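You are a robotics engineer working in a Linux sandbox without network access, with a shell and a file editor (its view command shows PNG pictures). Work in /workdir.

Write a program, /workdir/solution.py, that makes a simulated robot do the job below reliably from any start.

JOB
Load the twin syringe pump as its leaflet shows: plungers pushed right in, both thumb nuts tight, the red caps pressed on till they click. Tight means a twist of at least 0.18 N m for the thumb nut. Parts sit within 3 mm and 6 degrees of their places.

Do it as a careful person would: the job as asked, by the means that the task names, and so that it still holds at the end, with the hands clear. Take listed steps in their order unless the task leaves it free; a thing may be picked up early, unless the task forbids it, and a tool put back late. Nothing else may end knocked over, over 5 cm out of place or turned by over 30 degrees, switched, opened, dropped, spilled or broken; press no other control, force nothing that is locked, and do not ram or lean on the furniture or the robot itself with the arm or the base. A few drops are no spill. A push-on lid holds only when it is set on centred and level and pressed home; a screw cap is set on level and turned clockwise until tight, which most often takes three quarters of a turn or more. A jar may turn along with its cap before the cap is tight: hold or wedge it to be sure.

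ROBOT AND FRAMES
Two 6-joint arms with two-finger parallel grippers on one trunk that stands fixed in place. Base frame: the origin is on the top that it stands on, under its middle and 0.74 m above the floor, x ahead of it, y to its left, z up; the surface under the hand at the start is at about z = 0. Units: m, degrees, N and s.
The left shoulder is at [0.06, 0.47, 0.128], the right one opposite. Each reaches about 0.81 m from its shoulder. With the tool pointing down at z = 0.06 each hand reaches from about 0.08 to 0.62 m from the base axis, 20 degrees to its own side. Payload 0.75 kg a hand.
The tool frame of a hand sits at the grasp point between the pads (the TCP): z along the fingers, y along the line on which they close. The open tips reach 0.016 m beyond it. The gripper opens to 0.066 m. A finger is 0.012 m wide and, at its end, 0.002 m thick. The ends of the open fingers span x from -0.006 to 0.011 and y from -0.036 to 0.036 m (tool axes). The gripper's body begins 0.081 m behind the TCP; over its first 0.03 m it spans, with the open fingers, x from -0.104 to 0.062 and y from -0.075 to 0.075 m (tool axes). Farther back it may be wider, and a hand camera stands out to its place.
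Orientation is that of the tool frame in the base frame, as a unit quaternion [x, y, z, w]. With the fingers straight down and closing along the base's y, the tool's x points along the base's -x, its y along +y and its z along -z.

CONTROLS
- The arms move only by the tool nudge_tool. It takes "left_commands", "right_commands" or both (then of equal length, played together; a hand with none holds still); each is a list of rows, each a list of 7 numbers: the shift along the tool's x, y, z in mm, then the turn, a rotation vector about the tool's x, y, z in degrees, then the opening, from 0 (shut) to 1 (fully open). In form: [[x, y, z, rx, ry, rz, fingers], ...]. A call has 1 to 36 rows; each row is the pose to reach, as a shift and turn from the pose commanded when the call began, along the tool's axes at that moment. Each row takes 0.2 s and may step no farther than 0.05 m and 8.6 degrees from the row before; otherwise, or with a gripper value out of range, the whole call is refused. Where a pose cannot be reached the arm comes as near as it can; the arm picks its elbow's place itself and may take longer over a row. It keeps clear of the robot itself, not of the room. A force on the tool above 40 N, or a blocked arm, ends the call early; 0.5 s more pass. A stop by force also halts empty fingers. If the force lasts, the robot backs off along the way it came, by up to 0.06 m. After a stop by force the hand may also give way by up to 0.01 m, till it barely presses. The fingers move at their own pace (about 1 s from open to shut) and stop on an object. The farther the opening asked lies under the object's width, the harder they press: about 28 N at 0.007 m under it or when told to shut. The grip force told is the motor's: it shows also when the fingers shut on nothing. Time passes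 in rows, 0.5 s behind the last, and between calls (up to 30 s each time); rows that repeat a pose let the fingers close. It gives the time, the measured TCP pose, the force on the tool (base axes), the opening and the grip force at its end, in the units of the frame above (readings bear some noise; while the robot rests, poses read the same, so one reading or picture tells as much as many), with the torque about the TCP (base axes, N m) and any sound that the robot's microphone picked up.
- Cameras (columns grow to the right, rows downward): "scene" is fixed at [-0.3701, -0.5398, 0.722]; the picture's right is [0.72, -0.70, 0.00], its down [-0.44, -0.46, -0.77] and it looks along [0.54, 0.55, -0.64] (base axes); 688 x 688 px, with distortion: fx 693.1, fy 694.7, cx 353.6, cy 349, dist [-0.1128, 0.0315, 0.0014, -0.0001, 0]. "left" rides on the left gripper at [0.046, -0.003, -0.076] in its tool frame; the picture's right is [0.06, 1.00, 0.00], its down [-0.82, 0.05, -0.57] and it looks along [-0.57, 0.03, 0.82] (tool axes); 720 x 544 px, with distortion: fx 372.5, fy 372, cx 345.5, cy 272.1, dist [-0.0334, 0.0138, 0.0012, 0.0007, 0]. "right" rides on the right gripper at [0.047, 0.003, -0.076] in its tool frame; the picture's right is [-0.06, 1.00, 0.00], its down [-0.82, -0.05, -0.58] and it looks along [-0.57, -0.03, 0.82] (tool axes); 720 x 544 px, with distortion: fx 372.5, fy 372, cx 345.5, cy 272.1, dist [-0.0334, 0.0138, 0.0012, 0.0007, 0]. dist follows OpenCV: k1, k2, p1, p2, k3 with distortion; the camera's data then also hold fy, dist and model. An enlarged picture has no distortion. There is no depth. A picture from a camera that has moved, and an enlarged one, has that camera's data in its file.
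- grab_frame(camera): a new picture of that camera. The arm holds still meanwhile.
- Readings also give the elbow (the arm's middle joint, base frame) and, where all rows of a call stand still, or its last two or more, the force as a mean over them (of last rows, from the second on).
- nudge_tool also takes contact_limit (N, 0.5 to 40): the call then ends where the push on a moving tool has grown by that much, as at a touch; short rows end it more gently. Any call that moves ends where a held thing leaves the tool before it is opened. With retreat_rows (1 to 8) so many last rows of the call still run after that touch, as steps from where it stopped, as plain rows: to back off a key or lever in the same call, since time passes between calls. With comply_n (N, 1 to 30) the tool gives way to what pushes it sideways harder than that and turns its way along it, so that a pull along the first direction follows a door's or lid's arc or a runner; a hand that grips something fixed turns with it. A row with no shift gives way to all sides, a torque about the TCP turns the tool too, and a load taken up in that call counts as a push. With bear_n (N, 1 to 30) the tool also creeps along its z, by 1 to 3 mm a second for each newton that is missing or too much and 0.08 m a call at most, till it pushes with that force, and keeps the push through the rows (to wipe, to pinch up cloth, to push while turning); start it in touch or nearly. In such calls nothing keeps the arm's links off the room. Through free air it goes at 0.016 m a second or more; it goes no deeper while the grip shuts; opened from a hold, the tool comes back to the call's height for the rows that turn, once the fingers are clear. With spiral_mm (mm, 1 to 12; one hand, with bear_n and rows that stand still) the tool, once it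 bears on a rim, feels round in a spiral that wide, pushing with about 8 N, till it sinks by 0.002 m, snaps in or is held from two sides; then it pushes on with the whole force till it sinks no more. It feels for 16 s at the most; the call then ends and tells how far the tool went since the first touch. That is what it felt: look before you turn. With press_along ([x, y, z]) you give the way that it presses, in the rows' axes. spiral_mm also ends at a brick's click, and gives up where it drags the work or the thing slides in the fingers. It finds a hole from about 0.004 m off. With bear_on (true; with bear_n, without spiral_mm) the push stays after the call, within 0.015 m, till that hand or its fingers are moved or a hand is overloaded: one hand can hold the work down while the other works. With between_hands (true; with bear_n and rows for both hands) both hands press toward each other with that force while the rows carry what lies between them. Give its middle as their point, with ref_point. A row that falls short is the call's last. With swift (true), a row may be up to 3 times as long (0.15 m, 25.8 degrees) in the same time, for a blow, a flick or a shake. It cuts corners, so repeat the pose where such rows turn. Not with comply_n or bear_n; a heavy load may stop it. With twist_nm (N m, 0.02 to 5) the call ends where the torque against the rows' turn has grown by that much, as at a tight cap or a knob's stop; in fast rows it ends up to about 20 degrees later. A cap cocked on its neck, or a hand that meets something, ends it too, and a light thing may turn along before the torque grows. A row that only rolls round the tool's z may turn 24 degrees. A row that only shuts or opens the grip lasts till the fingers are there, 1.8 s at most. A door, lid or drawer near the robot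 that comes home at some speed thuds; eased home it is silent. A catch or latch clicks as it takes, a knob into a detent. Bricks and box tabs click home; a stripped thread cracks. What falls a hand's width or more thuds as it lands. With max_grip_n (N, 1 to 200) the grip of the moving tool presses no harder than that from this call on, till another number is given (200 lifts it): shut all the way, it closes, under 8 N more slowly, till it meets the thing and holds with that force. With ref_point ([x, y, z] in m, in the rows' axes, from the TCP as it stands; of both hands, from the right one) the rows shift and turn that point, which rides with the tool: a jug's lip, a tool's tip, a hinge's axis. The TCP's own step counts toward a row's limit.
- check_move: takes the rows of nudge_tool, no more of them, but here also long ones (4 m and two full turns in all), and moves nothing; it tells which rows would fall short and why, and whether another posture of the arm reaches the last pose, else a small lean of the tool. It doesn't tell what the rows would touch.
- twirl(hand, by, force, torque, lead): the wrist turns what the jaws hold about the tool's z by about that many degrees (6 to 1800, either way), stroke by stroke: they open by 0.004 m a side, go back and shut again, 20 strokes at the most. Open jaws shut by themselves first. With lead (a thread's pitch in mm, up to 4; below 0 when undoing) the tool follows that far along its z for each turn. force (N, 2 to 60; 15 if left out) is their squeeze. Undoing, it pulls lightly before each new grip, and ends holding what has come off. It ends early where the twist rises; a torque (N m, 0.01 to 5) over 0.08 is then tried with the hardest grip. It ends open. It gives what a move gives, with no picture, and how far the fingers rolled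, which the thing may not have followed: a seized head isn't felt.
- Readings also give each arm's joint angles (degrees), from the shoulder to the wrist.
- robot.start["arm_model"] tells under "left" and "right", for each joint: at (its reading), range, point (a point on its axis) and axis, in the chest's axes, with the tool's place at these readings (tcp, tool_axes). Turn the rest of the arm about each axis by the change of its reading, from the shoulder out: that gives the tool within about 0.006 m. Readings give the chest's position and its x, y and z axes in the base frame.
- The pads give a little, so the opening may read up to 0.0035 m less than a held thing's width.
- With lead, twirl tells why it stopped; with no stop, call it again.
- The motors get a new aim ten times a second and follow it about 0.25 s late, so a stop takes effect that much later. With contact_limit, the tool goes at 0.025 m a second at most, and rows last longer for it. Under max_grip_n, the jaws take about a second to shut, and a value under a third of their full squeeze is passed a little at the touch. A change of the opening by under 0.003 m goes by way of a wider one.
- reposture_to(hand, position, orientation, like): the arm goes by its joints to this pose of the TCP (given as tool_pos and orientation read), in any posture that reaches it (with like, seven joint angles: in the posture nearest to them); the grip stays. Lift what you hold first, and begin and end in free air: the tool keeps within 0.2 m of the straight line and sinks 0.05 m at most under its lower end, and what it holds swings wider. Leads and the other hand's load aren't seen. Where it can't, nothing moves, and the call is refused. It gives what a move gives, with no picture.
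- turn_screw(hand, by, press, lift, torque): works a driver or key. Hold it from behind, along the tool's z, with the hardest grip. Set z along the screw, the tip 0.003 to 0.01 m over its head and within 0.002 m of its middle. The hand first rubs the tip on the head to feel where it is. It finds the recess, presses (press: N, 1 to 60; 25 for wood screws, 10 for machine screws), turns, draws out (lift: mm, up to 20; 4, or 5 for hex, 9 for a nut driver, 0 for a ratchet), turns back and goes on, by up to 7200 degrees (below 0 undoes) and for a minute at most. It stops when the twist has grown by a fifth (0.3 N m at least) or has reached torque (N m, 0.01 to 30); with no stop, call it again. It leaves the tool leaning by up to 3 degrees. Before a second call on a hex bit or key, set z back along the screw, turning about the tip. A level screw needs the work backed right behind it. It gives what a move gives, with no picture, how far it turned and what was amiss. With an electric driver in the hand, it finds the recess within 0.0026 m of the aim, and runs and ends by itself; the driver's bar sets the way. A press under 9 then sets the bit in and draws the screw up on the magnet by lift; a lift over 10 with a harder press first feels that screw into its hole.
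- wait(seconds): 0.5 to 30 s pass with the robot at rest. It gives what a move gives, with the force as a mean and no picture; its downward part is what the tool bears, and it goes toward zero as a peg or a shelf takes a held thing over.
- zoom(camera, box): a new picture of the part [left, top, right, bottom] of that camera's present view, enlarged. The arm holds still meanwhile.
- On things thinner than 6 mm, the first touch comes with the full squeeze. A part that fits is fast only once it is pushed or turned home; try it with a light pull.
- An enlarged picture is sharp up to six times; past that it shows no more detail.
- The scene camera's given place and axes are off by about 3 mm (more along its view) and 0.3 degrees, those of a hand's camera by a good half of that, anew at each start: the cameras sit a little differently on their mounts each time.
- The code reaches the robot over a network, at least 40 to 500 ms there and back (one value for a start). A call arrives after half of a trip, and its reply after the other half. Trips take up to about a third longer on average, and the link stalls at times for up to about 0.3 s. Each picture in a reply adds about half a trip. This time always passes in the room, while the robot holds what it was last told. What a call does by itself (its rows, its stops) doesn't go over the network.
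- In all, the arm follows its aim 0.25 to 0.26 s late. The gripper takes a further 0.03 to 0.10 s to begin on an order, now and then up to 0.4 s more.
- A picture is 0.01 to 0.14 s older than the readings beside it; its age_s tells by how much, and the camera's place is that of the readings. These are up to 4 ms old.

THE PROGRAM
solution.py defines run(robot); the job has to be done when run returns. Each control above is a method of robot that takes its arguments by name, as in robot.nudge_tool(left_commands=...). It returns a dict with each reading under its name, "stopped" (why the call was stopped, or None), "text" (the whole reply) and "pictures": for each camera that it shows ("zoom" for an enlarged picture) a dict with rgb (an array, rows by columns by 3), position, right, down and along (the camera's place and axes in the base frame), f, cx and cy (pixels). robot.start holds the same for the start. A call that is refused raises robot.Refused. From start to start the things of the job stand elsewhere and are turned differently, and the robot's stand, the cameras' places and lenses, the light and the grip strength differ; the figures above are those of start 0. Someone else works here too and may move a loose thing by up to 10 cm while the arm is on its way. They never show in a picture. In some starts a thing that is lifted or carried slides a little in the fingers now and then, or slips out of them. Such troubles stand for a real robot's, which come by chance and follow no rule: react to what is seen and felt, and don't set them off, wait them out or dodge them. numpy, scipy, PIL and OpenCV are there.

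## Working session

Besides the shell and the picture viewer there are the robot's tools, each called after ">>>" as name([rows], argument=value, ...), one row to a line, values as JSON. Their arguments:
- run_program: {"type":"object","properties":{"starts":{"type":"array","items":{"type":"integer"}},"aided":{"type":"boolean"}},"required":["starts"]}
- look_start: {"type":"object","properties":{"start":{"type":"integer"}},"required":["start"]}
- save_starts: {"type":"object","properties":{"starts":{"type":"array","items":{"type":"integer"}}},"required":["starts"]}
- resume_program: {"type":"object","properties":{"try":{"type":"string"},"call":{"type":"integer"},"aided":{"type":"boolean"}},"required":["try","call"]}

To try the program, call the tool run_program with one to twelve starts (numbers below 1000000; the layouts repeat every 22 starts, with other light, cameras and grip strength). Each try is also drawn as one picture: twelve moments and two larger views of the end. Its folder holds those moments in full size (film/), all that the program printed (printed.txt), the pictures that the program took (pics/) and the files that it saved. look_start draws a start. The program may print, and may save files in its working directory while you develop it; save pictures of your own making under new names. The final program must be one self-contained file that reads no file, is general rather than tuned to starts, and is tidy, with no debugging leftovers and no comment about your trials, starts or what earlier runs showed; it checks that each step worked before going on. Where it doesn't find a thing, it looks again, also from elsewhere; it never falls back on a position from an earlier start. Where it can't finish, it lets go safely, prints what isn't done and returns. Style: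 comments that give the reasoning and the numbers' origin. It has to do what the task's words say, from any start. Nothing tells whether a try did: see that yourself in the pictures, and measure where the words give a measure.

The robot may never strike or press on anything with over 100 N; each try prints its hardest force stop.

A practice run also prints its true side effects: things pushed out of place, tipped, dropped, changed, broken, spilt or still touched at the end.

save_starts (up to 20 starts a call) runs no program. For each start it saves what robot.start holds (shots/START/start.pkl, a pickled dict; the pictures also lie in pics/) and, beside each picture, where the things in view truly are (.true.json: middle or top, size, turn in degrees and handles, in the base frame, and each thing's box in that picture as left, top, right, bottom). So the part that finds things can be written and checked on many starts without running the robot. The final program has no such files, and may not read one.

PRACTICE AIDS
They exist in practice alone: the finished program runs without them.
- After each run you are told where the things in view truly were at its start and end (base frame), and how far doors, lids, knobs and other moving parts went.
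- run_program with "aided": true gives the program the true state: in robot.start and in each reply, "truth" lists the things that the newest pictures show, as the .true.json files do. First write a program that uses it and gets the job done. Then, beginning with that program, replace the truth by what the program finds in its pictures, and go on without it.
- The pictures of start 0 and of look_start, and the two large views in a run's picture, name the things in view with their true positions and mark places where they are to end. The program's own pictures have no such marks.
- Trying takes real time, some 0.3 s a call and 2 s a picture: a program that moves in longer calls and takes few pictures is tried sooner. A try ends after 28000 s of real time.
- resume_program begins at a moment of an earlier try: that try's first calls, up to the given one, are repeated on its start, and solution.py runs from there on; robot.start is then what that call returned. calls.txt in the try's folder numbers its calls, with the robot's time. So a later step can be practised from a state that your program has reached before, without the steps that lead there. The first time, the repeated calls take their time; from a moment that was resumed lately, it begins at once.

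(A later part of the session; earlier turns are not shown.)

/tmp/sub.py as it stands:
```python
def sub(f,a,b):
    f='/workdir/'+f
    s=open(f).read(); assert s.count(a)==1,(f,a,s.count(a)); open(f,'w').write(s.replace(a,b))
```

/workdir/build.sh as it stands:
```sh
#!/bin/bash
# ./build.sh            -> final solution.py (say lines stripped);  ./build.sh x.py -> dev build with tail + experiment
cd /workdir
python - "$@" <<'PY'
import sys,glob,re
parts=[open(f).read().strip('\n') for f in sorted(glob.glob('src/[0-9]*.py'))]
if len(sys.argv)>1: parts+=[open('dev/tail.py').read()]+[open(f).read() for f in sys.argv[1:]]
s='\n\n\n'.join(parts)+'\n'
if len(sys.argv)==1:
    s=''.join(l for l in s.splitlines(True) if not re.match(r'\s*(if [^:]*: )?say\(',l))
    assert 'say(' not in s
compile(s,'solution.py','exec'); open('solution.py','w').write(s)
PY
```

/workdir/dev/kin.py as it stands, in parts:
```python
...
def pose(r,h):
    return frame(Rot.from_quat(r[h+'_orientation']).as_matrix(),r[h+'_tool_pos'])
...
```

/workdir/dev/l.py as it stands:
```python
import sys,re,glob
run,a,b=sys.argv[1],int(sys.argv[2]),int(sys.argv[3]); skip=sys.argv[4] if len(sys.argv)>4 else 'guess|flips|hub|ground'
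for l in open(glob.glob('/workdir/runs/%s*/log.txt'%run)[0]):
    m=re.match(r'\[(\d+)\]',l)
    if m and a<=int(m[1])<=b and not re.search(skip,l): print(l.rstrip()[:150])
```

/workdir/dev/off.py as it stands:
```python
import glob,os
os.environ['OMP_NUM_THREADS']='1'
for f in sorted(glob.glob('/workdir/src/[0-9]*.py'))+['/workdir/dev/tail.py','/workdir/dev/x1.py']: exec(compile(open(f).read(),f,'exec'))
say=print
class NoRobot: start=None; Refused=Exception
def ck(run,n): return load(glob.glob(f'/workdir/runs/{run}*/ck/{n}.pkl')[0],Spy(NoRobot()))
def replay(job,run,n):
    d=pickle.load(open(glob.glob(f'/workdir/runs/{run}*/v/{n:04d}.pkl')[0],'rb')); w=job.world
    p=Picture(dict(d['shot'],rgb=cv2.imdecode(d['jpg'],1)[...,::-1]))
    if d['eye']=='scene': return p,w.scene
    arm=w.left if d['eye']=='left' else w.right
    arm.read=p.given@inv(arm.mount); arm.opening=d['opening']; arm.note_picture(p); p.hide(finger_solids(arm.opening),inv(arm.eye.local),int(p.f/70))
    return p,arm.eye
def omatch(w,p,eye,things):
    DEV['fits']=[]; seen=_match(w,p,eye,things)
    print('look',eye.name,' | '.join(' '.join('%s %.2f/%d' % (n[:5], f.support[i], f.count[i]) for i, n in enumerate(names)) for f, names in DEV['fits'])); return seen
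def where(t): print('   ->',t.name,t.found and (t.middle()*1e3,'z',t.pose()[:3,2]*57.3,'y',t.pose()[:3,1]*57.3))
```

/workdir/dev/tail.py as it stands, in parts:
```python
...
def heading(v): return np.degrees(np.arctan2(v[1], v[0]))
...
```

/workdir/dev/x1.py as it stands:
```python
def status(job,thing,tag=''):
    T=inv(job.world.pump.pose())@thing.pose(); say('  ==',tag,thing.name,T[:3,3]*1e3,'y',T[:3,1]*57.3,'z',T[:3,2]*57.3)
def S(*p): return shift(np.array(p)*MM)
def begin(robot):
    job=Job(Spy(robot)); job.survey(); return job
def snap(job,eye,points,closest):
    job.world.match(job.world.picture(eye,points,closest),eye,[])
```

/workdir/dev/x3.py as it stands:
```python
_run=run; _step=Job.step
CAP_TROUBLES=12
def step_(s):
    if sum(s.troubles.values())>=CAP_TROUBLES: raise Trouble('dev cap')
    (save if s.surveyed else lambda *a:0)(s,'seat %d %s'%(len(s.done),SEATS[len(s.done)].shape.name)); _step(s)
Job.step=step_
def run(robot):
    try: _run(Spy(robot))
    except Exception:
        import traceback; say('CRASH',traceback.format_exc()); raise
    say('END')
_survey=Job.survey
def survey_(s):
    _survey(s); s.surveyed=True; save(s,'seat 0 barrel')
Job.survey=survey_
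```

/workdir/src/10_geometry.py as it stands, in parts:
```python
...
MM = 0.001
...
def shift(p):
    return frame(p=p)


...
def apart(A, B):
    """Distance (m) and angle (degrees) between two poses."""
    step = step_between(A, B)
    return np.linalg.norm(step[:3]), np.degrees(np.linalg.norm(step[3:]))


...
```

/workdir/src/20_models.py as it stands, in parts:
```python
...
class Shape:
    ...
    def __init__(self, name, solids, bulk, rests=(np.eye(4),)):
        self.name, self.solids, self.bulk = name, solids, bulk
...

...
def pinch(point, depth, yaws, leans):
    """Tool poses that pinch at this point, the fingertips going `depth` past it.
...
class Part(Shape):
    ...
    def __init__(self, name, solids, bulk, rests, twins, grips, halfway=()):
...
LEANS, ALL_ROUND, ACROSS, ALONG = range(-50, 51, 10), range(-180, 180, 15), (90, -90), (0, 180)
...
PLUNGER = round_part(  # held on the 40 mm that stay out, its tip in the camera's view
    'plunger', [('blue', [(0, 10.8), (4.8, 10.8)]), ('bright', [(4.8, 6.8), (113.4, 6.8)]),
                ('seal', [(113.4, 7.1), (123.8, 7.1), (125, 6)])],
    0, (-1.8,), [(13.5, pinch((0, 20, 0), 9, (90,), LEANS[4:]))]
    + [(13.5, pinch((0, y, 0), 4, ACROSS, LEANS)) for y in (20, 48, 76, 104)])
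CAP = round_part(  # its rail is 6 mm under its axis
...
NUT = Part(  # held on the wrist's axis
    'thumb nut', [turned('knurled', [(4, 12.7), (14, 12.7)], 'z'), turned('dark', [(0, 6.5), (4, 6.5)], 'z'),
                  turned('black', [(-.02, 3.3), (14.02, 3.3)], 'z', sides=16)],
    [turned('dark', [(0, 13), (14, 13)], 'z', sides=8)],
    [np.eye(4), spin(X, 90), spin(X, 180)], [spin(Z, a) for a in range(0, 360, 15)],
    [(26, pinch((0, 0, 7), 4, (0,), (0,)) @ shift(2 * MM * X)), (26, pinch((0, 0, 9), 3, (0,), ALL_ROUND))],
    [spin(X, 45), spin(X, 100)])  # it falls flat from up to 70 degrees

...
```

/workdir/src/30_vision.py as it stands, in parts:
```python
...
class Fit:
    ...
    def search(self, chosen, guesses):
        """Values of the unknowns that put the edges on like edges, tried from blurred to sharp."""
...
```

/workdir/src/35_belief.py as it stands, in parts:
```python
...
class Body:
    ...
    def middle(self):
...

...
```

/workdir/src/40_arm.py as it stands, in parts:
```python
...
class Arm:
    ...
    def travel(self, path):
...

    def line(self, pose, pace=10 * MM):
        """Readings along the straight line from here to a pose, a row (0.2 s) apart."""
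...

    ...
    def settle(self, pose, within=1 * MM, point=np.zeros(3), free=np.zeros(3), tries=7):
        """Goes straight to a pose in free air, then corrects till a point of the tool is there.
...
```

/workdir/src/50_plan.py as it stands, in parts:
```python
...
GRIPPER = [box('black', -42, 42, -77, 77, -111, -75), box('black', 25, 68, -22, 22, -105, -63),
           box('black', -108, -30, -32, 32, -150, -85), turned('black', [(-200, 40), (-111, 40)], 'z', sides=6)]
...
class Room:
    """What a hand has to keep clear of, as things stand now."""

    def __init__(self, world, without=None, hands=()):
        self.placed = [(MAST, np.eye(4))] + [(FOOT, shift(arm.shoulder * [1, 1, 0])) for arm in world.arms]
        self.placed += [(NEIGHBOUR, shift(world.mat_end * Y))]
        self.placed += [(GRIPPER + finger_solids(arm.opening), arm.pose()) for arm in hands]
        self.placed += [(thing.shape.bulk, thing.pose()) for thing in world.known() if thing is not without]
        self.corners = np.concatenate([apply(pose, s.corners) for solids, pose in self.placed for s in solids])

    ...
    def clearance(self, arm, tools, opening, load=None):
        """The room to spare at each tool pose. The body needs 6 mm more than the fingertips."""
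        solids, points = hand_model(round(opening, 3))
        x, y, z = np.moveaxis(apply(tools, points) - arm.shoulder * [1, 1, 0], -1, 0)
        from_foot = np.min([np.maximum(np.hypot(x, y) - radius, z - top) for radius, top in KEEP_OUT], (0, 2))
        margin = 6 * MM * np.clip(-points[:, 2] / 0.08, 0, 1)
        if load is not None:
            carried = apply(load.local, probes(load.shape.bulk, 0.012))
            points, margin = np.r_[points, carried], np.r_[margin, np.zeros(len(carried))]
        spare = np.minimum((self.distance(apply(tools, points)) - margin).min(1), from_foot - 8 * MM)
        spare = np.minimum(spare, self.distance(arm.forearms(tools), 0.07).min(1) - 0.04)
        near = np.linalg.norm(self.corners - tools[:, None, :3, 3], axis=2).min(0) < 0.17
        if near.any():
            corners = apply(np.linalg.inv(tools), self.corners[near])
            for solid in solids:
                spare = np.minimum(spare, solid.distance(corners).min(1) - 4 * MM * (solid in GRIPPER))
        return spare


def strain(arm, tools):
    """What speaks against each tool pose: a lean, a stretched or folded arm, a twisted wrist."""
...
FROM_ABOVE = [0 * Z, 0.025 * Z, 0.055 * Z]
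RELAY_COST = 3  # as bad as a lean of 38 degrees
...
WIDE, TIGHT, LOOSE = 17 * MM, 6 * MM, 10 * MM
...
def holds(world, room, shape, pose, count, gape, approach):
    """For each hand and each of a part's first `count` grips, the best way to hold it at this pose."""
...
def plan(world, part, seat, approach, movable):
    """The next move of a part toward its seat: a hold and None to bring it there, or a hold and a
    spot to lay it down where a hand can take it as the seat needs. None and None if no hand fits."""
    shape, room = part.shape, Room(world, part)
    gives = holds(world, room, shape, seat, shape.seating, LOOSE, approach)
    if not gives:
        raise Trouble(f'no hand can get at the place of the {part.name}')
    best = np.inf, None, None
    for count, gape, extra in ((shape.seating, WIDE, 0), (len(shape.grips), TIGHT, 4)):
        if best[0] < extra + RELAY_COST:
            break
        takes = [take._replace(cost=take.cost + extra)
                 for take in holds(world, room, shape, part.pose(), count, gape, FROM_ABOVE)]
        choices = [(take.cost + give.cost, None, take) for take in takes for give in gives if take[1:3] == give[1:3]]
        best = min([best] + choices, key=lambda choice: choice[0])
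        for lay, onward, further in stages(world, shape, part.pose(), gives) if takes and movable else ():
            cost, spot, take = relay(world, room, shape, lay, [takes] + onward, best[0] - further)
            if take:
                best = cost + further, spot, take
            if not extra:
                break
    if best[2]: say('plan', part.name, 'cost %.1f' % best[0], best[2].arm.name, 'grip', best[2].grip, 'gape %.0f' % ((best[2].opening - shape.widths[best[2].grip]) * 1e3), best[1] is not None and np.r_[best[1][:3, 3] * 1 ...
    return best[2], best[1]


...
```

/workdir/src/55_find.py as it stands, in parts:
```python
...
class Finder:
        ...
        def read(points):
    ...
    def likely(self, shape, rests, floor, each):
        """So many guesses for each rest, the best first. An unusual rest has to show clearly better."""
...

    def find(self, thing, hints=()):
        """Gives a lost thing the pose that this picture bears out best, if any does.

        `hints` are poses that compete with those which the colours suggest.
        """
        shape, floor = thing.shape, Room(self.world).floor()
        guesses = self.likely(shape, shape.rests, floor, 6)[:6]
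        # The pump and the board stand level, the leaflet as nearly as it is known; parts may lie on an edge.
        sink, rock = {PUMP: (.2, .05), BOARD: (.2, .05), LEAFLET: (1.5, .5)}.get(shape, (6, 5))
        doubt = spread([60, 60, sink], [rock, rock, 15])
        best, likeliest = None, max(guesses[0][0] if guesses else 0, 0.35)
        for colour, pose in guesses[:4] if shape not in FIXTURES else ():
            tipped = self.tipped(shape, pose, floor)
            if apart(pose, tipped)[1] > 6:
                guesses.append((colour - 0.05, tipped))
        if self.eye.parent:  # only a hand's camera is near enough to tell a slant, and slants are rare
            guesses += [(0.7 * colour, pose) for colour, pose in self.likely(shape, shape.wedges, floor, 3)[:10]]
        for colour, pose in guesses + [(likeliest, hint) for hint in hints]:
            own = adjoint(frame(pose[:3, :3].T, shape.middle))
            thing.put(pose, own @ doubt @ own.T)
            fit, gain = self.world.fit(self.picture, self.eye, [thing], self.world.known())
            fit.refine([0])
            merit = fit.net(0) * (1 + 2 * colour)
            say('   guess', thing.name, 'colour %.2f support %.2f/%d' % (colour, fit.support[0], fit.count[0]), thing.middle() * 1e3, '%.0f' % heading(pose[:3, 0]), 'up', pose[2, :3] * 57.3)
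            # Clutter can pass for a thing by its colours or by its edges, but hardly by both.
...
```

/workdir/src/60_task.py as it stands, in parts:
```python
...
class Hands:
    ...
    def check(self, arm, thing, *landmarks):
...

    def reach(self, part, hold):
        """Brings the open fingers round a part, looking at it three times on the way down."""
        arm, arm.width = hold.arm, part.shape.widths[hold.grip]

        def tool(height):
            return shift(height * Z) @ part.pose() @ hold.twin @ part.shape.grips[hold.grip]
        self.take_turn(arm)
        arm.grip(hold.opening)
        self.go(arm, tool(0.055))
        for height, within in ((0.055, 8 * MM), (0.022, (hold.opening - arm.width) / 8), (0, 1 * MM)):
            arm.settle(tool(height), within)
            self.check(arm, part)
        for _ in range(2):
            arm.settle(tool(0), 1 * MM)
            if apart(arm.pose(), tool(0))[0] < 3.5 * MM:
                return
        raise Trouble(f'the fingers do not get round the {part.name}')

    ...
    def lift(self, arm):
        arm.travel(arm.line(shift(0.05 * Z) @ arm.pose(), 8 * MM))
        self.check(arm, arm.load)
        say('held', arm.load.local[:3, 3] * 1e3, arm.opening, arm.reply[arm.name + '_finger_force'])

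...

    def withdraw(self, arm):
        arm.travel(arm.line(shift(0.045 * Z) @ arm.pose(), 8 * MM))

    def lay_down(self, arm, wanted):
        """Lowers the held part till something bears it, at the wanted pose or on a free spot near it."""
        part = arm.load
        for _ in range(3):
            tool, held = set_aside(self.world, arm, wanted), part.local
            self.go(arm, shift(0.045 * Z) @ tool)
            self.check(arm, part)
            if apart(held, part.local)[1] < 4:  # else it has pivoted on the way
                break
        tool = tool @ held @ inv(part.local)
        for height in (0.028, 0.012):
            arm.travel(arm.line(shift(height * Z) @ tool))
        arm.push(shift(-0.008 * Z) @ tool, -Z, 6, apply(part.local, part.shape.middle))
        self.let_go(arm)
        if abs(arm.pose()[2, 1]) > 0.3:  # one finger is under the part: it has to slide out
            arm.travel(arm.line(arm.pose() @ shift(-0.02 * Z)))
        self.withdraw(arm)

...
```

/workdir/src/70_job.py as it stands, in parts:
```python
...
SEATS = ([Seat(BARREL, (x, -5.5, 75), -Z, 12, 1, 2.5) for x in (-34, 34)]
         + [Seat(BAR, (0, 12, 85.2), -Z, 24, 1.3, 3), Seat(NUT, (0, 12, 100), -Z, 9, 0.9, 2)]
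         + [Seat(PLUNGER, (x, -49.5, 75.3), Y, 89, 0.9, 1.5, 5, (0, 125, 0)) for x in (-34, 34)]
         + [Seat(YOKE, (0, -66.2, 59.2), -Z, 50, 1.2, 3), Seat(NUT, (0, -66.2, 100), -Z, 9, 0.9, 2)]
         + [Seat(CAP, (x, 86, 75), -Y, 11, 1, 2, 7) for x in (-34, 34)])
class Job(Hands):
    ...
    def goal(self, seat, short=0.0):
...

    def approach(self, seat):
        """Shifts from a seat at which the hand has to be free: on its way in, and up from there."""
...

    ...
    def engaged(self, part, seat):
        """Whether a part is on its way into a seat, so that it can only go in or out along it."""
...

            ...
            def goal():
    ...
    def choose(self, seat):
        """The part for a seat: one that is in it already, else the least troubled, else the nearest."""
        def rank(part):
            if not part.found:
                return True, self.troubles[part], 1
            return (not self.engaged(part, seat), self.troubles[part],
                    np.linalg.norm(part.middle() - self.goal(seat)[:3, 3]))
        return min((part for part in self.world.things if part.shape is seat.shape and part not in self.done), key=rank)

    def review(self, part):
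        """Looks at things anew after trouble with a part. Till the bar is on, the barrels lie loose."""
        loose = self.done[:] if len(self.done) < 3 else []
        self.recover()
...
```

```bash
cd /workdir/dev; time python /tmp/t9.py | tail -22; cd ..; python dev/l.py 041_start51 476 535 | head -70
```

```text
0.017 []
0.006 []
left spare -5.2 strain 1.7 x [ 0.8 -0.5 -0.3] z [-0.2  0.1 -1. ] [np.float64(-5.2), np.float64(7.2), np.float64(20.5)]
left spare -5.5 strain 1.0 x [ 0.9  0.4 -0.3] z [-0.2 -0.1 -1. ] [np.float64(-5.5), np.float64(6.9), np.float64(19.8)]
left spare -5.6 strain 1.3 x [ 1.  -0.  -0.3] z [-0.3  0.  -1. ] [np.float64(-5.6), np.float64(6.8), np.float64(21.6)]
left spare -7.1 strain 1.4 x [ 0.8 -0.5  0. ] z [-0. -0. -1.] [np.float64(-7.1), np.float64(1.8), np.float64(11.9)]
left spare -7.1 strain 1.5 x [ 0.9 -0.3 -0.3] z [-0.2  0.1 -1. ] [np.float64(-7.1), np.float64(5.3), np.float64(20.2)]
left spare -7.2 strain 1.1 x [ 0.9  0.2 -0.3] z [-0.3 -0.1 -1. ] [np.float64(-7.2), np.float64(5.2), np.float64(20.1)]
right spare -5.2 strain 1.2 x [ 0.8 -0.5 -0.3] z [-0.2  0.1 -1. ] [np.float64(-5.2), np.float64(7.2), np.float64(20.5)]
right spare -5.6 strain 3.8 x [ 1.  -0.  -0.3] z [-0.3  0.  -1. ] [np.float64(-5.6), np.float64(6.8), np.float64(21.6)]
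right spare -7.1 strain 1.2 x [ 0.8 -0.5  0. ] z [-0. -0. -1.] [np.float64(-7.1), np.float64(1.8), np.float64(11.9)]
right spare -7.1 strain 2.1 x [ 0.9 -0.3 -0.3] z [-0.2  0.1 -1. ] [np.float64(-7.1), np.float64(5.3), np.float64(20.2)]
right spare -7.8 strain 0.5 x [ 0.4 -0.9 -0.3] z [-0.1  0.2 -1. ] [np.float64(-7.8), np.float64(2.3), np.float64(12.0)]
right spare -9.3 strain 1.0 x [-0.7 -0.7  0. ] z [-0. -0. -1.] [np.float64(-9.3), np.float64(-5.5), np.float64(10.7)]
right 0 0.6 spare [np.float64(4.8), np.float64(3.0), np.float64(1.4), np.float64(-0.2), np.float64(-0.2)] [ 0.  -0.2 -1. ] [-0.  -1.   0.2]
right 1 0.5 spare [np.float64(4.9), np.float64(3.0), np.float64(1.2), np.float64(-0.0), np.float64(-0.4)] [ 0.  0. -1.] [-0. -1. -0.]
right 2 0.6 spare [np.float64(5.0), np.float64(3.0), np.float64(2.0), np.float64(0.1), np.float64(-1.3)] [ 0.   0.2 -1. ] [-0.  -1.  -0.2]
right 3 2.0 spare [np.float64(5.2), np.float64(3.2), np.float64(1.2), np.float64(-0.8), np.float64(-2.8)] [ 0.   0.3 -0.9] [-0.  -0.9 -0.3]
right 4 4.9 spare [np.float64(4.8), np.float64(2.8), np.float64(0.9), np.float64(-1.1), np.float64(-2.5)] [-0.1  0.5 -0.9] [-0.1 -0.9 -0.5]
right 5 7.3 spare [np.float64(4.7), np.float64(2.8), np.float64(0.8), np.float64(-1.2), np.float64(-2.0)] [-0.1  0.6 -0.8] [-0.1 -0.8 -0.6]
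right 6 9.3 spare [np.float64(5.0), np.float64(3.0), np.float64(2.4), np.float64(2.2), np.float64(0.2)] [ 0.   0.8 -0.6] [ 0.  -0.6 -0.8]
[25.6 26.4 27.7]
[479] look right pump 0.96/51 board 0.82/234 plung 0.81/137 cam [-0.5 -0.2 -1.3  0.2 -0.1 -0.1] 0.4s
[483] look right pump 0.91/28 board 0.80/210 plung 0.83/153 cam [-0.5 -0.1 -0.2  0.   0.1  0. ] 0.4s
[485]    settle stands on something [-1.  -2.1 -4.8] [-2.5 -6.2 31.6]
[487] look right pump 0.93/34 board 0.81/167 plung 0.79/163 cam [-0.2 -0.5 -0.6 -0.  -0.  -0. ] 0.4s
[489]    settle stands on something [-1.1 -1.9 -4.9] [ -3.6 -14.2  27. ]
[492]    settle stands on something [-1.1 -2.  -4.9] [ -4.6 -13.1  24.5]
[493] TROUBLE the fingers do not get round the plunger
[493] CHECKPOINT seat 4 plunger
[496] look scene pump 0.85/128 board 0.63/231 cam [-0.1  0.5 -0.1  0.   0.  -0. ] 0.6s
[499] look right pump 0.89/210 board 0.87/410 cam [ 0.9 -0.5  0.  -0.1  0.  -0. ] 0.3s
[502] look right pump 0.87/207 board 0.89/454 cam [ 0.   0.1 -0.   0.  -0.1 -0. ] 0.3s
[502] look right plung 0.85/91 cam [ 0.  0. -0.  0. -0. -0.] 0.3s
[502] plan plunger cost 1.6 right grip 2 gape 17 False
[505] look right pump 0.96/47 board 0.83/174 plung 0.79/138 cam [ 0.   0.8 -1.   0.1 -0.3 -0.2] 0.4s
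[507] look right pump 0.94/26 board 0.78/143 plung 0.82/150 cam [-0.7 -0.5 -0.6 -0.  -0.1 -0. ] 0.4s
[509]    settle stands on something [-1.3 -0.8 -4.7] [-1.7 -7.  24. ]
[511] look right pump 0.95/25 board 0.79/118 plung 0.79/162 cam [-0.1 -0.2 -0.2  0.   0.   0. ] 0.5s
[513]    settle stands on something [-1.6 -1.6 -4.8] [ -3.8 -10.5  24.2]
[516]    settle stands on something [-1.7 -1.8 -4.9] [ -3.4 -11.3  20.3]
[517] TROUBLE the fingers do not get round the plunger
[517] CHECKPOINT seat 4 plunger
[520] look scene pump 0.86/127 board 0.63/232 cam [-0.   0.3  0.   0.   0.   0. ] 0.7s
[523] look right pump 0.89/184 board 0.85/404 cam [ 0.7 -0.2 -0.1 -0.   0.2  0. ] 0.3s
[526] look right pump 0.88/162 board 0.90/400 cam [-0.3 -0.3  0.  -0.1  0.1  0. ] 0.3s
[526] look right plung 0.85/94 cam [ 0.  0. -0.  0. -0. -0.] 0.3s
[526] plan plunger cost 1.7 right grip 2 gape 17 False
[529] look right pump 0.97/61 board 0.84/236 plung 0.76/136 cam [-0.4  0.2 -0.8  0.3 -0.2 -0.1] 0.4s
[531] look right pump 0.92/27 board 0.81/196 plung 0.84/151 cam [-0.7 -0.1 -0.8  0.1  0.1  0.1] 0.4s
real	0m1.535s
user	0m1.450s
sys	0m0.086s
```

```bash
cd /workdir; python dev/l.py 041_start44 1 28 'guess (pump|board|leaf|barr|plun|cap|thumb|clamp)' | cut -c1-200 | head -70; python dev/l.py 041_start44 522 548 | cut -c1-220 | head -70
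```

```text
[9] look scene  cam [0. 0. 0. 0. 0. 0.] 0.0s
[10] look scene pump 0.86/206 board 0.70/326 cam [-0.   0.1 -0.2  0.1  0.1 -0.1] 0.5s
[10]    ground barrel [ 2.1 -0. ] 1.0 doubt 0 up [ 0.3 -0.6 57.3]
[10]    ground barrel [2.8 0.1] -0.7 doubt 0 up [-0.2 -0.8 57.3]
[10]    ground plunger [0.6 0. ] -0.3 doubt 0 up [-0.1 -0.2 57.3]
[10]    ground plunger [ 0.9 -0. ] 0.8 doubt 0 up [ 0.1 -0.3 57.3]
[10]    ground clamp bar [-0.7  0.1] 1.1 doubt 0 up [ 0.1  0.1 57.3]
[10]    guess yoke colour 0.72 support 0.15/47 [ 238.  -257.2   61.7] -99 up [-57.3   0.    0. ]
[10]    guess yoke colour 0.65 support 0.33/50 [ 237.8 -257.    61.7] -97 up [57.3  0.   0. ]
[10]    guess yoke colour 0.64 support 0.06/45 [ 233.7 -259.4   61.7] -158 up [-57.3   0.    0. ]
[10]    guess yoke colour 0.63 support 0.38/48 [ 321.8 -224.5   17.3] -174 up [  0.    0.  -57.3]
[10]    guess yoke colour 0.63 support 0.58/40 [ 303.9 -232.6   31.6] -179 up [  0.  -57.3   0. ]
[10]    guess yoke colour 0.62 support 0.48/50 [ 313.  -228.9   31.6] -4 up [ 0.  57.3  0. ]
[10]    ground yoke [-6.5  4.4] 1.4 doubt 0 up [  4.  -57.1  -2. ]
[10]    ground cap [0.5 0. ] 0.2 doubt 0 up [ 0.  -0.  57.3]
[10]    ground cap [-0.2  0. ] -0.2 doubt 0 up [-0.  -0.  57.3]
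[11] look scene pump 0.88/241 board 0.75/288 cam [ 0.1  0.3 -0.3  0.1  0.  -0.1] 0.7s
[14] look right pump 0.00/0 board 0.90/134 | board 0.88/135 cam [-3.3  5.4 -3.   2.  -1.9  1.1] 2.6s
[14]    ground thumb nut [0.1 0.3] 0.4 doubt 0 up [-0.   0.  57.3]
[14]    ground thumb nut [-0.1 -0.1] 0.9 doubt 0 up [-0.   0.  57.3]
[17] look right pump 0.77/171 board 0.90/345 cam [ 0.1 -6.3 -6.   0.2  0.7  0.6] 1.3s
[17]    ground barrel [0.5 0. ] -0.5 doubt 0 up [ 0.4 -0.4 57.3]
[17] look right barre 0.85/68 cam [-0.1  0.1 -0.2  0.   0.   0. ] 0.4s
[17]    ground barrel [0.4 0. ] -0.4 doubt 0 up [-0.2 -0.4 57.3]
[17] look right barre 0.84/70 cam [-0.2 -0.  -0.2  0.   0.   0. ] 1.1s
[17]    ground plunger [0.6 0. ] -0.6 doubt 0 up [-0.  -0.3 57.3]
[17] look right plung 0.70/65 cam [ 0.   0.1  0.   0.   0.  -0. ] 1.4s
[17]    ground plunger [-0.9 -0. ] 4.6 doubt 0 up [-0.   0.5 57.3]
[17] look right plung 0.81/61 cam [-0.1 -0.4 -0.  -0.  -0.   0. ] 1.1s
[20] look right pump 0.00/0 board 0.81/114 | board 0.81/116 cam [ 0.7  1.1 -2.1  0.4 -0.   0.3] 0.6s
[20]    ground clamp bar [-0.8  1.2] 0.7 doubt 0 up [ 0.1  0.7 57.3]
[20] look right clamp 0.95/99 cam [-0.  -0.1  0.2 -0.  -0.   0. ] 0.2s
[20]    ground cap [-0.1  0. ] -0.4 doubt 0 up [-0.  -0.1 57.3]
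[20] look right cap 0.96/33 cam [ 0.   0.1 -0.1  0.   0.   0. ] 0.4s
[21]    ground cap [0.8 0. ] -0.7 doubt 0 up [ 0.2  0.7 57.3]
[21] look right cap 0.92/129 cam [-0.2 -0.2 -0.2 -0.  -0.  -0. ] 0.6s
[21] groove 2.100000000000005 0.40959925442684064
[24] look right pump 0.94/9 board 0.87/162 cam [ 2.   0.7  0.4  0.  -0.1 -0.1] 0.4s
[24]    flips [-24.4 -16.8   0.9]
[24]    ground yoke [-3.3  2. ] 0.2 doubt 0 up [  3.6 -57.1  -3.4]
[24] look right yoke 0.66/186 cam [ 0.6 -0.5  0.4  0.1  0.2 -0. ] 1.2s
[27] look right pump 0.85/201 board 0.89/290 cam [-1.6 -1.4 -1.1 -0.   0.3  0.2] 0.6s
[27]    ground cap [0.3 0. ] 0.1 doubt 0 up [ 0.  -0.1 57.3]
[27] look right cap 0.90/26 cam [-0.1  0.2  0.1  0.  -0.   0. ] 0.5s
[28]    ground cap [0.4 0. ] -0.7 doubt 0 up [-0.  -0.4 57.3]
[28] look right cap 0.91/112 cam [ 0.2 -0.3 -0.5  0.  -0.  -0. ] 0.6s
[28] groove -2.099999999999999 0.45396356474643035
[28]    hub 0.93 0.02
[28]    ground thumb nut [ 0.1 -0. ] 0.1 doubt 0 up [ 0.   0.  57.3]
[28] look right thumb 0.92/32 cam [ 0.  0.  0. -0.  0. -0.] 0.7s
[28]    hub 0.81 0.02
[28]    ground thumb nut [ 0.1 -0.1] 0.8 doubt 0 up [-0.  -0.1 57.3]
[28] look right thumb 0.90/37 cam [-0.1 -0.2 -0.1  0.  -0.   0. ] 0.4s
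[28] CHECKPOINT seat 0 barrel
[28] plan barrel cost 0.7 left grip 17 gape 17 False
[522] look right pump 0.79/217 plung 0.91/40 cam [-0.1  0.2  0.1 -0.1  0.   0. ] 0.2s
[522]   == released plunger -0.13927630889880305 0.1798299356248424 []
[522] CHECKPOINT seat 6 yoke
[522] plan yoke cost 37.9 right grip 319 gape 6 [297.3  12.   52.    1.    0.    0. ]
[525] look right board 0.84/37 yoke 0.54/186 cam [ 0.1 -2.6 13.  -1.1  0.4 -0.1] 1.3s
[533] look right board 0.79/38 yoke 0.54/209 cam [ 0.5 -0.2 -1.3 -0.1 -0.  -0. ] 1.3s
[536] look right board 0.70/27 yoke 0.69/131 cam [ 0.1 -0.2 -3.9  0.1 -0.3  0. ] 1.0s
[538] TROUBLE the fingers have not closed on the yoke
[538] CHECKPOINT seat 6 yoke
[543] look scene pump 0.81/145 board 0.78/302 cam [-0.3  0.2  0.1  0.   0.  -0. ] 0.2s
[546] look right pump 0.00/0 board 0.90/175 | board 0.90/173 cam [ 0.1 -0.7 -0.8  0.1 -0.2 -0.1] 0.3s
```

```bash
cd /workdir; grep -n STOPPED runs/041_start54/log.txt; n=$(grep STOPPED runs/041_start54/log.txt | head -1 | sed 's/^\[\([0-9]*\)\].*/\1/'); python dev/l.py 041_start54 $((n-22)) $((n+8)) | cut -c1-200
```

```text
409:[496] STOPPED nudge_tool stopped in row 4 (right hand): the force on the tool passed its limit at 40 N (the readings are from after the stop); the commanded pose is now the measured one
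[474]    push left 53.3 borne -0.7 [-1.8 -0.  -0.2] [ 0.1 -0.1 -0. ] F [ -3.3 -12.8  -1.7]
[475]    push left 49.0 borne -0.8 [-1.4 -0.  -0.9] [0.1 0.1 0.1] F [ -4.  -14.4  -1.5]
[476]    push left 44.2 borne -0.2 [-0.6 -0.  -0.1] [-0.1  0.1  0.2] F [ -3.2 -13.   -2. ]
[477]    push left 38.8 borne -0.6 [-0.4 -0.  -1. ] [-0.2  0.1  0.3] F [ -3.1 -13.   -2.4]
[478]    push left 33.8 borne -0.6 [-0.5 -0.  -1. ] [-0.2  0.1  0.4] F [ -3.5 -13.3  -1.3]
[479]    push left 27.8 borne -0.6 [-0.2 -0.  -1. ] [-0.3  0.1  0.4] F [ -4.3 -13.7  -3.1]
[480]    push left 22.8 borne 0.3 [-0.2 -0.  -1. ] [-0.4  0.4  0.2] F [ -4.6 -13.8  -1.4]
[481]    push left 17.4 borne 0.1 [-0.4 -0.  -1.3] [-0.3  0.5  0.2] F [ -3.  -14.6  -1.9]
[482]    push left 13.2 borne 0.1 [-0.1 -0.  -1.4] [-0.3  0.5  0.3] F [ -4.  -14.9  -1.5]
[483]    push left 9.2 borne 0.3 [-0.1 -0.  -1.4] [-0.3  0.5  0.3] F [ -4.2 -15.8  -3.1]
[484]    push left 5.0 borne 0.3 [ 0.3 -0.  -1.4] [-0.3  0.3  0.3] F [ -4.7 -15.4  -0.8]
[485]    push left 0.0 borne -0.1 [-0.2 -0.  -1.4] [-0.3  0.1  0.1] F [ -3.6 -15.7  -2.3]
[486] look right pump 0.89/249 barre 0.63/45 plung 0.87/40 cam [-0.  -0.3  0.2  0.1  0.1 -0. ] 0.3s
[486]   == pushed short 29.6 aside 1.1
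[487]    push left 30.1 borne -0.1 [-0.3 -0.  -0.7] [-0.2  0.2  0.3] F [ -4.1 -13.6  -0.7]
[488]    push left 27.3 borne -0.5 [-0.1 -0.  -1. ] [-0.   0.1  0.3] F [ -4.3 -16.7  -2.2]
[489]    push left 23.9 borne -0.3 [-0.  -0.  -1.1] [-0.   0.1  0.1] F [ -3.8 -17.6  -1.9]
[490]    push left 18.6 borne -0.4 [-0.3 -0.  -1.1] [-0.1 -0.   0. ] F [ -4.4 -16.8  -1.6]
[491]    push left 13.8 borne -0.1 [-0.3 -0.  -1. ] [-0.2  0.1  0.1] F [ -3.7 -18.4  -2.8]
[492]    push left 8.4 borne -0.3 [-0.4 -0.  -1. ] [-0.2  0.1  0.1] F [ -4.  -18.6  -2.4]
[493]    push left 4.4 borne 0.3 [-0.2 -0.  -1.2] [-0.2  0.2  0.1] F [ -4.7 -20.3  -2.9]
[494]    push left 3.1 borne 2.5 [ 0.9 -0.  -5.1] [-0.3  1.2  0.2] F [ -6.2 -28.1  -1.1]
[495]    push left 2.1 borne 4.9 [ 0.9 -0.  -6.5] [-0.2  1.6  0.1] F [ -4.6 -19.4   3.5]
[496] STOPPED nudge_tool stopped in row 4 (right hand): the force on the tool passed its limit at 40 N (the readings are from after the stop); the com
[497] look right pump 0.84/169 barre 0.68/30 plung 0.78/45 cam [ 0.3 -0.4 -0.   0.1 -0.   0.1] 0.3s
[497]   == pushed short -0.3 aside 2.9
[500] look right pump 0.84/216 plung 0.88/53 cam [-0.1 -0.1 -0.1 -0.   0.2 -0. ] 0.2s
[500]   == released plunger 0.32806908997537465 1.6927190185620131 []
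[500] CHECKPOINT seat 6 yoke
[500] plan yoke cost 1.1 right grip 6 gape 17 False
[503] look right pump 0.00/0 board 0.85/80 yoke 0.96/152 | board 0.84/80 yoke 0.96/152 cam [-0.5  0.4  0.2 -0.6 -0.  -0. ] 0.6s
```

```bash
cd /workdir/dev; cat > /tmp/e1.py <<'EOF'
from sub import sub
# nut grips, plunger grip
sub('src/20_models.py', """    0, (-1.8,), [(13.5, pinch((0, 20, 0), 9, (90,), LEANS[4:]))]
""", """    # At each lean the fingers go midway between its thumb pad and the rail that it lies on.
    0, (-1.8,), [(13.5, np.concatenate([pinch((0, 18 + lean / 10, 0), 9, (90,), (lean,)) for lean in LEANS[4:]]))]
""")
sub('src/20_models.py', """ (26, pinch((0, 0, 9), 3, (0,), ALL_ROUND))],
""", """ (26, pinch((0, 0, 9), 3, (0,), ALL_ROUND)),
     (26, pinch((0, 0, 10), 2.5, (0,), np.arange(-37.5, 38, 15)))],
""")
sub('src/50_plan.py', """    def __init__(self, world, without=None, hands=()):
""", """    def __init__(self, world, without=None, hands=(), margin=6 * MM):
        self.margin = margin  # the room that the gripper's body needs more than the fingertips
""")
sub('src/50_plan.py', """The room to spare at each tool pose. The body needs 6 mm more than the fingertips.""", """The room to spare at each tool pose.""")
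sub('src/50_plan.py', """margin = 6 * MM * np.clip(""", """margin = self.margin * np.clip(""")
sub('src/50_plan.py', """- 4 * MM * (solid in GRIPPER))""", """- self.margin / 1.5 * (solid in GRIPPER))""")
sub('src/50_plan.py', """    for count, gape, extra in ((shape.seating, WIDE, 0), (len(shape.grips), TIGHT, 4)):
        if best[0] < extra + RELAY_COST:
            break
        takes = [take._replace(cost=take.cost + extra)
                 for take in holds(world, room, shape, part.pose(), count, gape, FROM_ABOVE)]
""", """    # The usual grips first; then all, with the fingers less open; last of all with no margin round the hand.
    for count, gape, narrow, extra in ((shape.seating, WIDE, room, 0), (len(shape.grips), TIGHT, room, 4),
                                       (len(shape.grips), TIGHT, Room(world, part, margin=0), 200)):
        if best[0] < extra + RELAY_COST:
            break
        takes = [take._replace(cost=take.cost + extra)
                 for take in holds(world, narrow, shape, part.pose(), count, gape, FROM_ABOVE)]
""")
sub('src/60_task.py', """        for _ in range(2):
            arm.settle(tool(0), 1 * MM)
            if apart(arm.pose(), tool(0))[0] < 3.5 * MM:
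                return
""", """        for _ in range(3):
            arm.settle(tool(0), 1 * MM)
            if apart(arm.pose(), tool(0))[0] < 3.5 * MM:
                return
            # A fingertip stands on something and sticks there, so the hand comes down afresh.
            self.withdraw(arm, 0.008)
            arm.settle(tool(0.012), 1 * MM)
            self.check(arm, part)
""")
sub('src/60_task.py', """    def withdraw(self, arm):
        arm.travel(arm.line(shift(0.045 * Z) @ arm.pose(), 8 * MM))
""", """    def withdraw(self, arm, height=0.045):
        arm.travel(arm.line(shift(height * Z) @ arm.pose(), 8 * MM))
""")
sub('src/60_task.py', """        arm.travel(arm.line(shift(0.05 * Z) @ arm.pose(), 8 * MM))
        self.check(arm, arm.load)
""", """        self.withdraw(arm, 0.05)
        self.check(arm, arm.load)
""")
sub('src/55_find.py', """        guesses = self.likely(shape, shape.rests, floor, 6)[:6]
""", """        close = self.eye.parent is not None  # only a hand's camera is near enough to tell a fallen part's pose
        guesses = self.likely(shape, shape.rests if close else shape.rests[:1], floor, 6)[:6]
""")
sub('src/55_find.py', """        if self.eye.parent:  # only a hand's camera is near enough to tell a slant, and slants are rare
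""", """        if close:  # slants are rare, so they count for less
""")
sub('src/70_job.py', '''        """The part for a seat: one that is in it already, else the least troubled, else the nearest."""
        def rank(part):
            if not part.found:
                return True, self.troubles[part], 1
            return (not self.engaged(part, seat), self.troubles[part],
                    np.linalg.norm(part.middle() - self.goal(seat)[:3, 3]))
''', '''        """The part for a seat: one that is in it already, else the least troubled, else the nearest.

        A part that has strayed gets a second try at once: the fuller the pump, the less room there is beside it.
        """
        def rank(part):
            rounds, second_try = divmod(self.troubles[part], 2)
            if not part.found:
                return True, rounds, -second_try, 1
            return (not self.engaged(part, seat), rounds, -second_try,
                    np.linalg.norm(part.middle() - self.goal(seat)[:3, 3]))
''')
EOF
PYTHONPATH=. python /tmp/e1.py && cat > /tmp/t11.py <<'EOF'
exec(open('/workdir/dev/off.py').read())
import time
np.set_printoptions(precision=1, suppress=True, linewidth=200)
job=ck('041_start51',475); w=job.world
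part=job.choose(SEATS[4]); room=Room(w,part)
for h in holds(w,room,PLUNGER,part.pose(),PLUNGER.seating,WIDE,FROM_ABOVE):
    T=part.pose()@h.twin@PLUNGER.grips[h.grip]
    print(h.arm.name,h.grip,'%.1f'%h.cost,'spare',np.array([room.clearance(h.arm,(shift(Y*d*MM)@T)[None],h.opening)[0]*1e3 for d in (-4,-2,0,2,4)]),T[:3,2],T[:3,0])
plan(w,part,job.goal(SEATS[4]),job.approach(SEATS[4]),True)
job=ck('041_start51',703); w=job.world
part=job.troubled; seat=SEATS[7]
t=time.time(); h,s=plan(w,part,job.goal(seat),job.approach(seat),True); print(time.time()-t)
room=Room(w,part,margin=0)
def best(shape,pose,grips,width):
    r=-1
    tools=(pose@shape.twins[:,None]@grips).reshape(-1,4,4)
    for arm in w.arms:
        ok=np.isfinite(strain(arm,tools))
        if ok.any(): r=max(r,room.clearance(arm,tools[ok],width+TIGHT).max())
    return r*1e3
print('leaflet',w.things[2].pose()[:3,3]*1e3,heading(w.things[2].pose()[:3,0]))
for y in (-.02,.02,.055,.09,.13,.17,.21,.25):
    print(y,np.array([best(NUT,shift([x,y,0]),NUT.grips,.026) for x in (.255,.265,.275,.29,.305,.32,.06,.08,.095)]))
EOF
time python /tmp/t11.py
```

```text
right 0 0.1 spare [5.7 5.6 3.9 2.2 0.6] [ 0.  -0.2 -1. ] [-0.  -1.   0.2]
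right 1 0.1 spare [ 6.4  4.9  3.   1.2 -0. ] [ 0.  0. -1.] [-0. -1. -0.]
right 2 0.6 spare [ 6.   4.   2.   1.1 -0.9] [ 0.   0.2 -1. ] [-0.  -1.  -0.2]
right 3 2.0 spare [ 5.2  3.2  1.2 -0.8 -2.8] [ 0.   0.3 -0.9] [-0.  -0.9 -0.3]
right 4 5.3 spare [ 3.8  1.8 -0.1 -2.1 -2.5] [-0.1  0.5 -0.9] [-0.1 -0.9 -0.5]
right 6 9.6 spare [ 2.5  2.5  1.2 -0.8 -1.4] [ 0.   0.8 -0.6] [ 0.  -0.6 -0.8]
plan plunger cost 1.6 right grip 2 gape 17 False
plan thumb nut cost 9.0 left grip 28 gape 6 [280. -20.   0.   0.   0.   1.]
0.8938021659851074
leaflet [335.6 154.2   6.9] -0.1230586478579296
-0.02 [8.  8.  8.  7.9 7.6 1.7 2.9 7.1 7.9]
0.02 [ 5.8  5.8  7.2  4.7  3.1 -2.6 -4.4 -0.7  2.1]
0.055 [ 5.8  5.8  7.1  2.5 -2.4 -4.1  6.7  6.8  5.8]
0.09 [ 5.8  5.8  6.8  4.8 -2.4 -4.1  8.   8.   8. ]
0.13 [ 5.8  5.8  6.9  5.   0.7 -4.1  8.   8.   8. ]
0.17 [ 5.8  5.8  7.4  6.   4.6 -1.3  8.   8.   8. ]
0.21 [ 5.8  7.4  7.4  7.   5.9 -1.2  8.   8.   8. ]
0.25 [7.4 7.4 7.4 8.  7.6 1.7 8.  8.  8. ]
real	0m17.610s
user	0m17.290s
sys	0m0.316s
```

```bash
cd /workdir; cat > /tmp/t12.py <<'EOF'
import glob,re,numpy as np
for f in sorted(glob.glob('/workdir/runs/041*/log.txt')):
    L=open(f).read().split('\n'); seat=''; P=[]
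    for l in L:
        if 'CHECKPOINT' in l: seat=l.split('CHECKPOINT')[1]
        m=re.search(r'push left (\S+) borne (\S+) \[([^\]]*)\].*F \[([^\]]*)\]',l)
        if m: P.append((float(m[1]),float(m[2]),np.array(m[3].split(),float),np.array(m[4].split(),float)))
        elif P and 'SOUND' not in l:
            j=[np.linalg.norm(b[2]-a[2]) for a,b in zip(P,P[1:])]
            if 'plunger' in seat and P[0][0]<45 or (j and max(j)>2.2):
                print(f[14:26],seat,' '.join('%.1f/%.1f/%.1f/%.0f'%(p[0],p[1],x,np.linalg.norm(p[3])) for p,x in list(zip(P,[0]+j))[-4:]),'maxjump %.1f'%max(j+[0]))
            P=[]
EOF
python /tmp/t12.py
```

```text
041_start24/  seat 4 plunger 7.8/-0.5/0.3/16 3.5/0.6/1.6/21 2.2/2.9/3.2/28 1.7/5.2/0.6/32 maxjump 3.2
041_start24/  seat 5 plunger 10.3/-0.0/0.4/17 6.4/0.2/0.4/18 4.1/1.6/1.8/23 3.7/5.1/1.5/34 maxjump 1.8
041_start26/  seat 4 plunger 8.5/-0.6/0.0/16 4.2/0.3/0.8/19 3.9/3.7/2.2/27 1.1/5.0/2.6/33 maxjump 2.6
041_start26/  seat 5 plunger 9.4/-0.4/0.2/17 4.3/-0.3/0.4/18 4.1/3.3/2.1/28 3.3/6.1/0.9/33 maxjump 2.1
041_start27/  seat 4 plunger 3.9/0.0/0.9/12 3.7/2.4/1.1/20 1.4/4.2/1.0/21 0.5/5.5/0.1/24 maxjump 1.1
041_start27/  seat 5 plunger 4.5/1.7/0.4/14 4.3/4.1/0.6/22 1.9/4.8/0.5/25 1.3/5.2/0.7/23 maxjump 0.7
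041_start44/  seat 4 plunger 7.5/-0.4/0.3/16 3.9/0.5/1.6/19 3.9/4.6/2.6/32 3.3/7.7/1.0/33 maxjump 2.6
041_start44/  seat 5 plunger 6.1/0.5/0.0/17 3.9/2.0/1.9/24 3.5/4.4/2.2/32 3.2/6.8/0.8/32 maxjump 2.2
041_start45/  seat 4 plunger 10.2/-0.5/0.1/15 4.9/-0.5/0.0/16 4.1/2.7/2.2/26 2.1/5.2/1.1/31 maxjump 2.2
041_start45/  seat 5 plunger 8.4/-0.0/0.2/17 4.7/0.5/0.6/20 4.5/3.8/1.6/29 3.2/6.3/1.0/34 maxjump 1.6
041_start48/  seat 4 plunger 12.2/-0.3/0.2/16 5.6/-1.0/0.4/15 3.6/1.4/1.6/22 3.5/5.4/2.1/32 maxjump 2.1
041_start48/  seat 5 plunger 6.9/0.9/0.6/18 4.4/2.0/1.4/16 4.2/4.9/1.4/14 3.0/6.3/0.1/37 maxjump 1.4
041_start51/  seat 4 plunger 7.9/0.5/0.2/15 5.1/1.6/1.3/12 4.7/4.4/1.0/27 3.5/6.4/0.2/33 maxjump 1.3
041_start51/  seat 5 plunger 13.7/0.5/0.7/14 8.5/0.2/0.3/14 4.3/0.3/0.4/13 -0.3/0.2/0.4/14 maxjump 2.5
041_start51/  seat 5 plunger 9.8/0.2/0.1/17 4.9/0.3/0.3/19 4.4/3.1/1.6/27 3.2/5.7/2.0/20 maxjump 2.0
041_start54/  seat 4 plunger 4.8/-0.2/0.1/18 4.6/3.6/2.5/29 1.2/4.9/0.6/12 -0.4/4.5/1.7/29 maxjump 2.5
041_start54/  seat 5 plunger 8.4/-0.3/0.1/19 4.4/0.3/0.3/21 3.1/2.5/4.1/29 2.1/4.9/1.4/20 maxjump 4.1
```

```bash
cd /workdir/dev; cat /tmp/t3.py | head -30; time python /tmp/t3.py 'range(0,11)' '[2,3]' 2>&1 | tail -40; cd ..; ./build.sh && python dev/unused.py; ./build.sh dev/x1.py dev/x3.py
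```

```text
exec(open('/workdir/dev/lib.py').read()); from sv import *
V=len(sys.argv)>3
say=(lambda *a:print(*a)) if V else (lambda *a:None)
P=pickle.load(open('/workdir/dev/poses.pkl','rb')); ims=[]
for S in eval(sys.argv[1]):
    r=Replay(S); w=World(r)
    for k in eval(sys.argv[2]):
        p,eye=shot(w,k); t=time.time()
        w.match(p,eye,[]); F=Finder(w,p,eye); txt=''
        for th in w.things:
            if th.found or (k==2 and th.shape not in FIXTURES): continue
            if F.find(th):
                c=[(np.linalg.norm(apply(T,th.shape.middle)-th.middle())*1e3,min(apart(T@tw,th.pose())[1] for tw in getattr(th.shape,'twins',[np.eye(4)]))) for n,T in P[S] if n==th.name] or [(0,0)]
                txt+=' %s %.0f/%.0f'%((th.name[:5],)+min(c))
            else: txt+=' %s MISSING'%th.name[:5]
        print(S,k,txt,'%.0fs'%(time.time()-t))
        ims.append(draw(w.fit(p,eye,w.known())[0]))
        if V: ims.append((np.array([PAINTS[n] for n in TELLING]+[(0,0,0)])[F.labels]*255).astype(np.uint8))
sheet(ims,4 if len(ims)>4 else 2,'/tmp/a.png',.6 if len(ims)>4 else .9)
Traceback (most recent call last):
  File "/tmp/t3.py", line 8, in <module>
    p,eye=shot(w,k); t=time.time()
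          ~~~~^^^^^
  File "/workdir/dev/sv.py", line 13, in shot
    eye={'scene':w.scene,'left':w.left.eye,'right':w.right.eye}[p['eye']]
                                ^^^^^^
AttributeError: 'World' object has no attribute 'left'
undefined []
real	0m0.623s
user	0m0.742s
sys	0m0.040s
```

```bash
cd /workdir/dev; sed -i '1a World.left=property(lambda s:s.arms[0]); World.right=property(lambda s:s.arms[1]); heading=lambda v:np.degrees(np.arctan2(v[1],v[0]))' /tmp/t3.py; (python /tmp/t3.py 'range(0,6)' '[2,3]' > /tmp/o1 2>&1 & python /tmp/t3.py 'range(6,11)' '[2,3]' > /tmp/o2 2>&1; wait); cat /tmp/o1 /tmp/o2 | cut -c1-200
```

```text
0 2  pump 2/0 board 13/0 leafl 0/0 2s
0 3  barre 8/1 barre 8/0 plung 8/0 plung 8/0 clamp 8/1 yoke 9/0 cap 8/180 cap 8/176 thumb 9/5 thumb 10/1 3s
1 2  pump 5/0 board 4/0 leafl 0/0 1s
1 3  barre 8/0 barre 8/0 plung 8/1 plung 8/1 clamp 8/1 yoke 7/1 cap 7/178 cap 7/178 thumb 7/5 thumb 8/4 3s
2 2  pump 7/0 board 5/0 leafl 0/0 1s
2 3  barre 9/1 barre 9/1 plung 8/1 plung 8/1 clamp 7/0 yoke 7/0 cap 6/174 cap 6/176 thumb 6/0 thumb 10/11 3s
3 2  pump 9/0 board 10/0 leafl 0/0 1s
3 3  barre 13/0 barre 13/0 plung 13/1 plung 13/1 clamp 12/1 yoke 12/180 cap 12/1 cap 12/4 thumb 12/5 thumb 12/2 3s
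4 2  pump 3/0 board 7/0 leafl 0/0 1s
4 3  barre 5/1 barre 6/0 plung 5/1 plung 4/1 clamp 2/8 yoke 1/1 cap 2/177 cap 2/3 thumb 1/0 thumb 262/4 3s
5 2  pump 3/0 board 4/0 leafl 0/0 1s
5 3  barre 6/1 barre 6/1 plung 6/1 plung 6/1 clamp 5/1 yoke 4/1 cap 5/5 cap 5/9 thumb 5/1 thumb 5/1 3s
6 2  pump 1/0 board 11/1 leafl 0/0 1s
6 3  barre 4/1 barre 5/1 plung 3/1 plung 3/0 clamp 3/1 yoke MISSING cap 3/179 cap 3/175 thumb 4/2 thumb 11/3 4s
7 2  pump 1/0 board 2/0 leafl 0/0 1s
7 3  barre 5/0 barre 5/1 plung 5/0 plung 5/1 clamp 4/1 yoke 5/1 cap 4/176 cap 5/3 thumb 5/5 thumb 5/7 3s
8 2  pump 6/0 board 6/0 leafl 0/0 1s
8 3  barre 7/1 barre 6/1 plung 5/2 plung 5/0 clamp 6/0 yoke 6/1 cap 5/179 cap 5/178 thumb 5/3 thumb 5/28 3s
9 2  pump 3/0 board 5/0 leafl 0/0 1s
9 3  barre 6/1 barre 6/0 plung 6/1 plung 6/1 clamp 5/1 yoke 4/2 cap 6/1 cap 6/3 thumb 5/3 thumb 5/0 3s
10 2  pump 2/0 board 6/0 leafl 0/0 1s
10 3  barre 7/1 barre 7/0 plung 6/0 plung 7/1 clamp 5/1 yoke 6/0 cap 6/2 cap 6/11 thumb 6/0 thumb 6/7 3s
```

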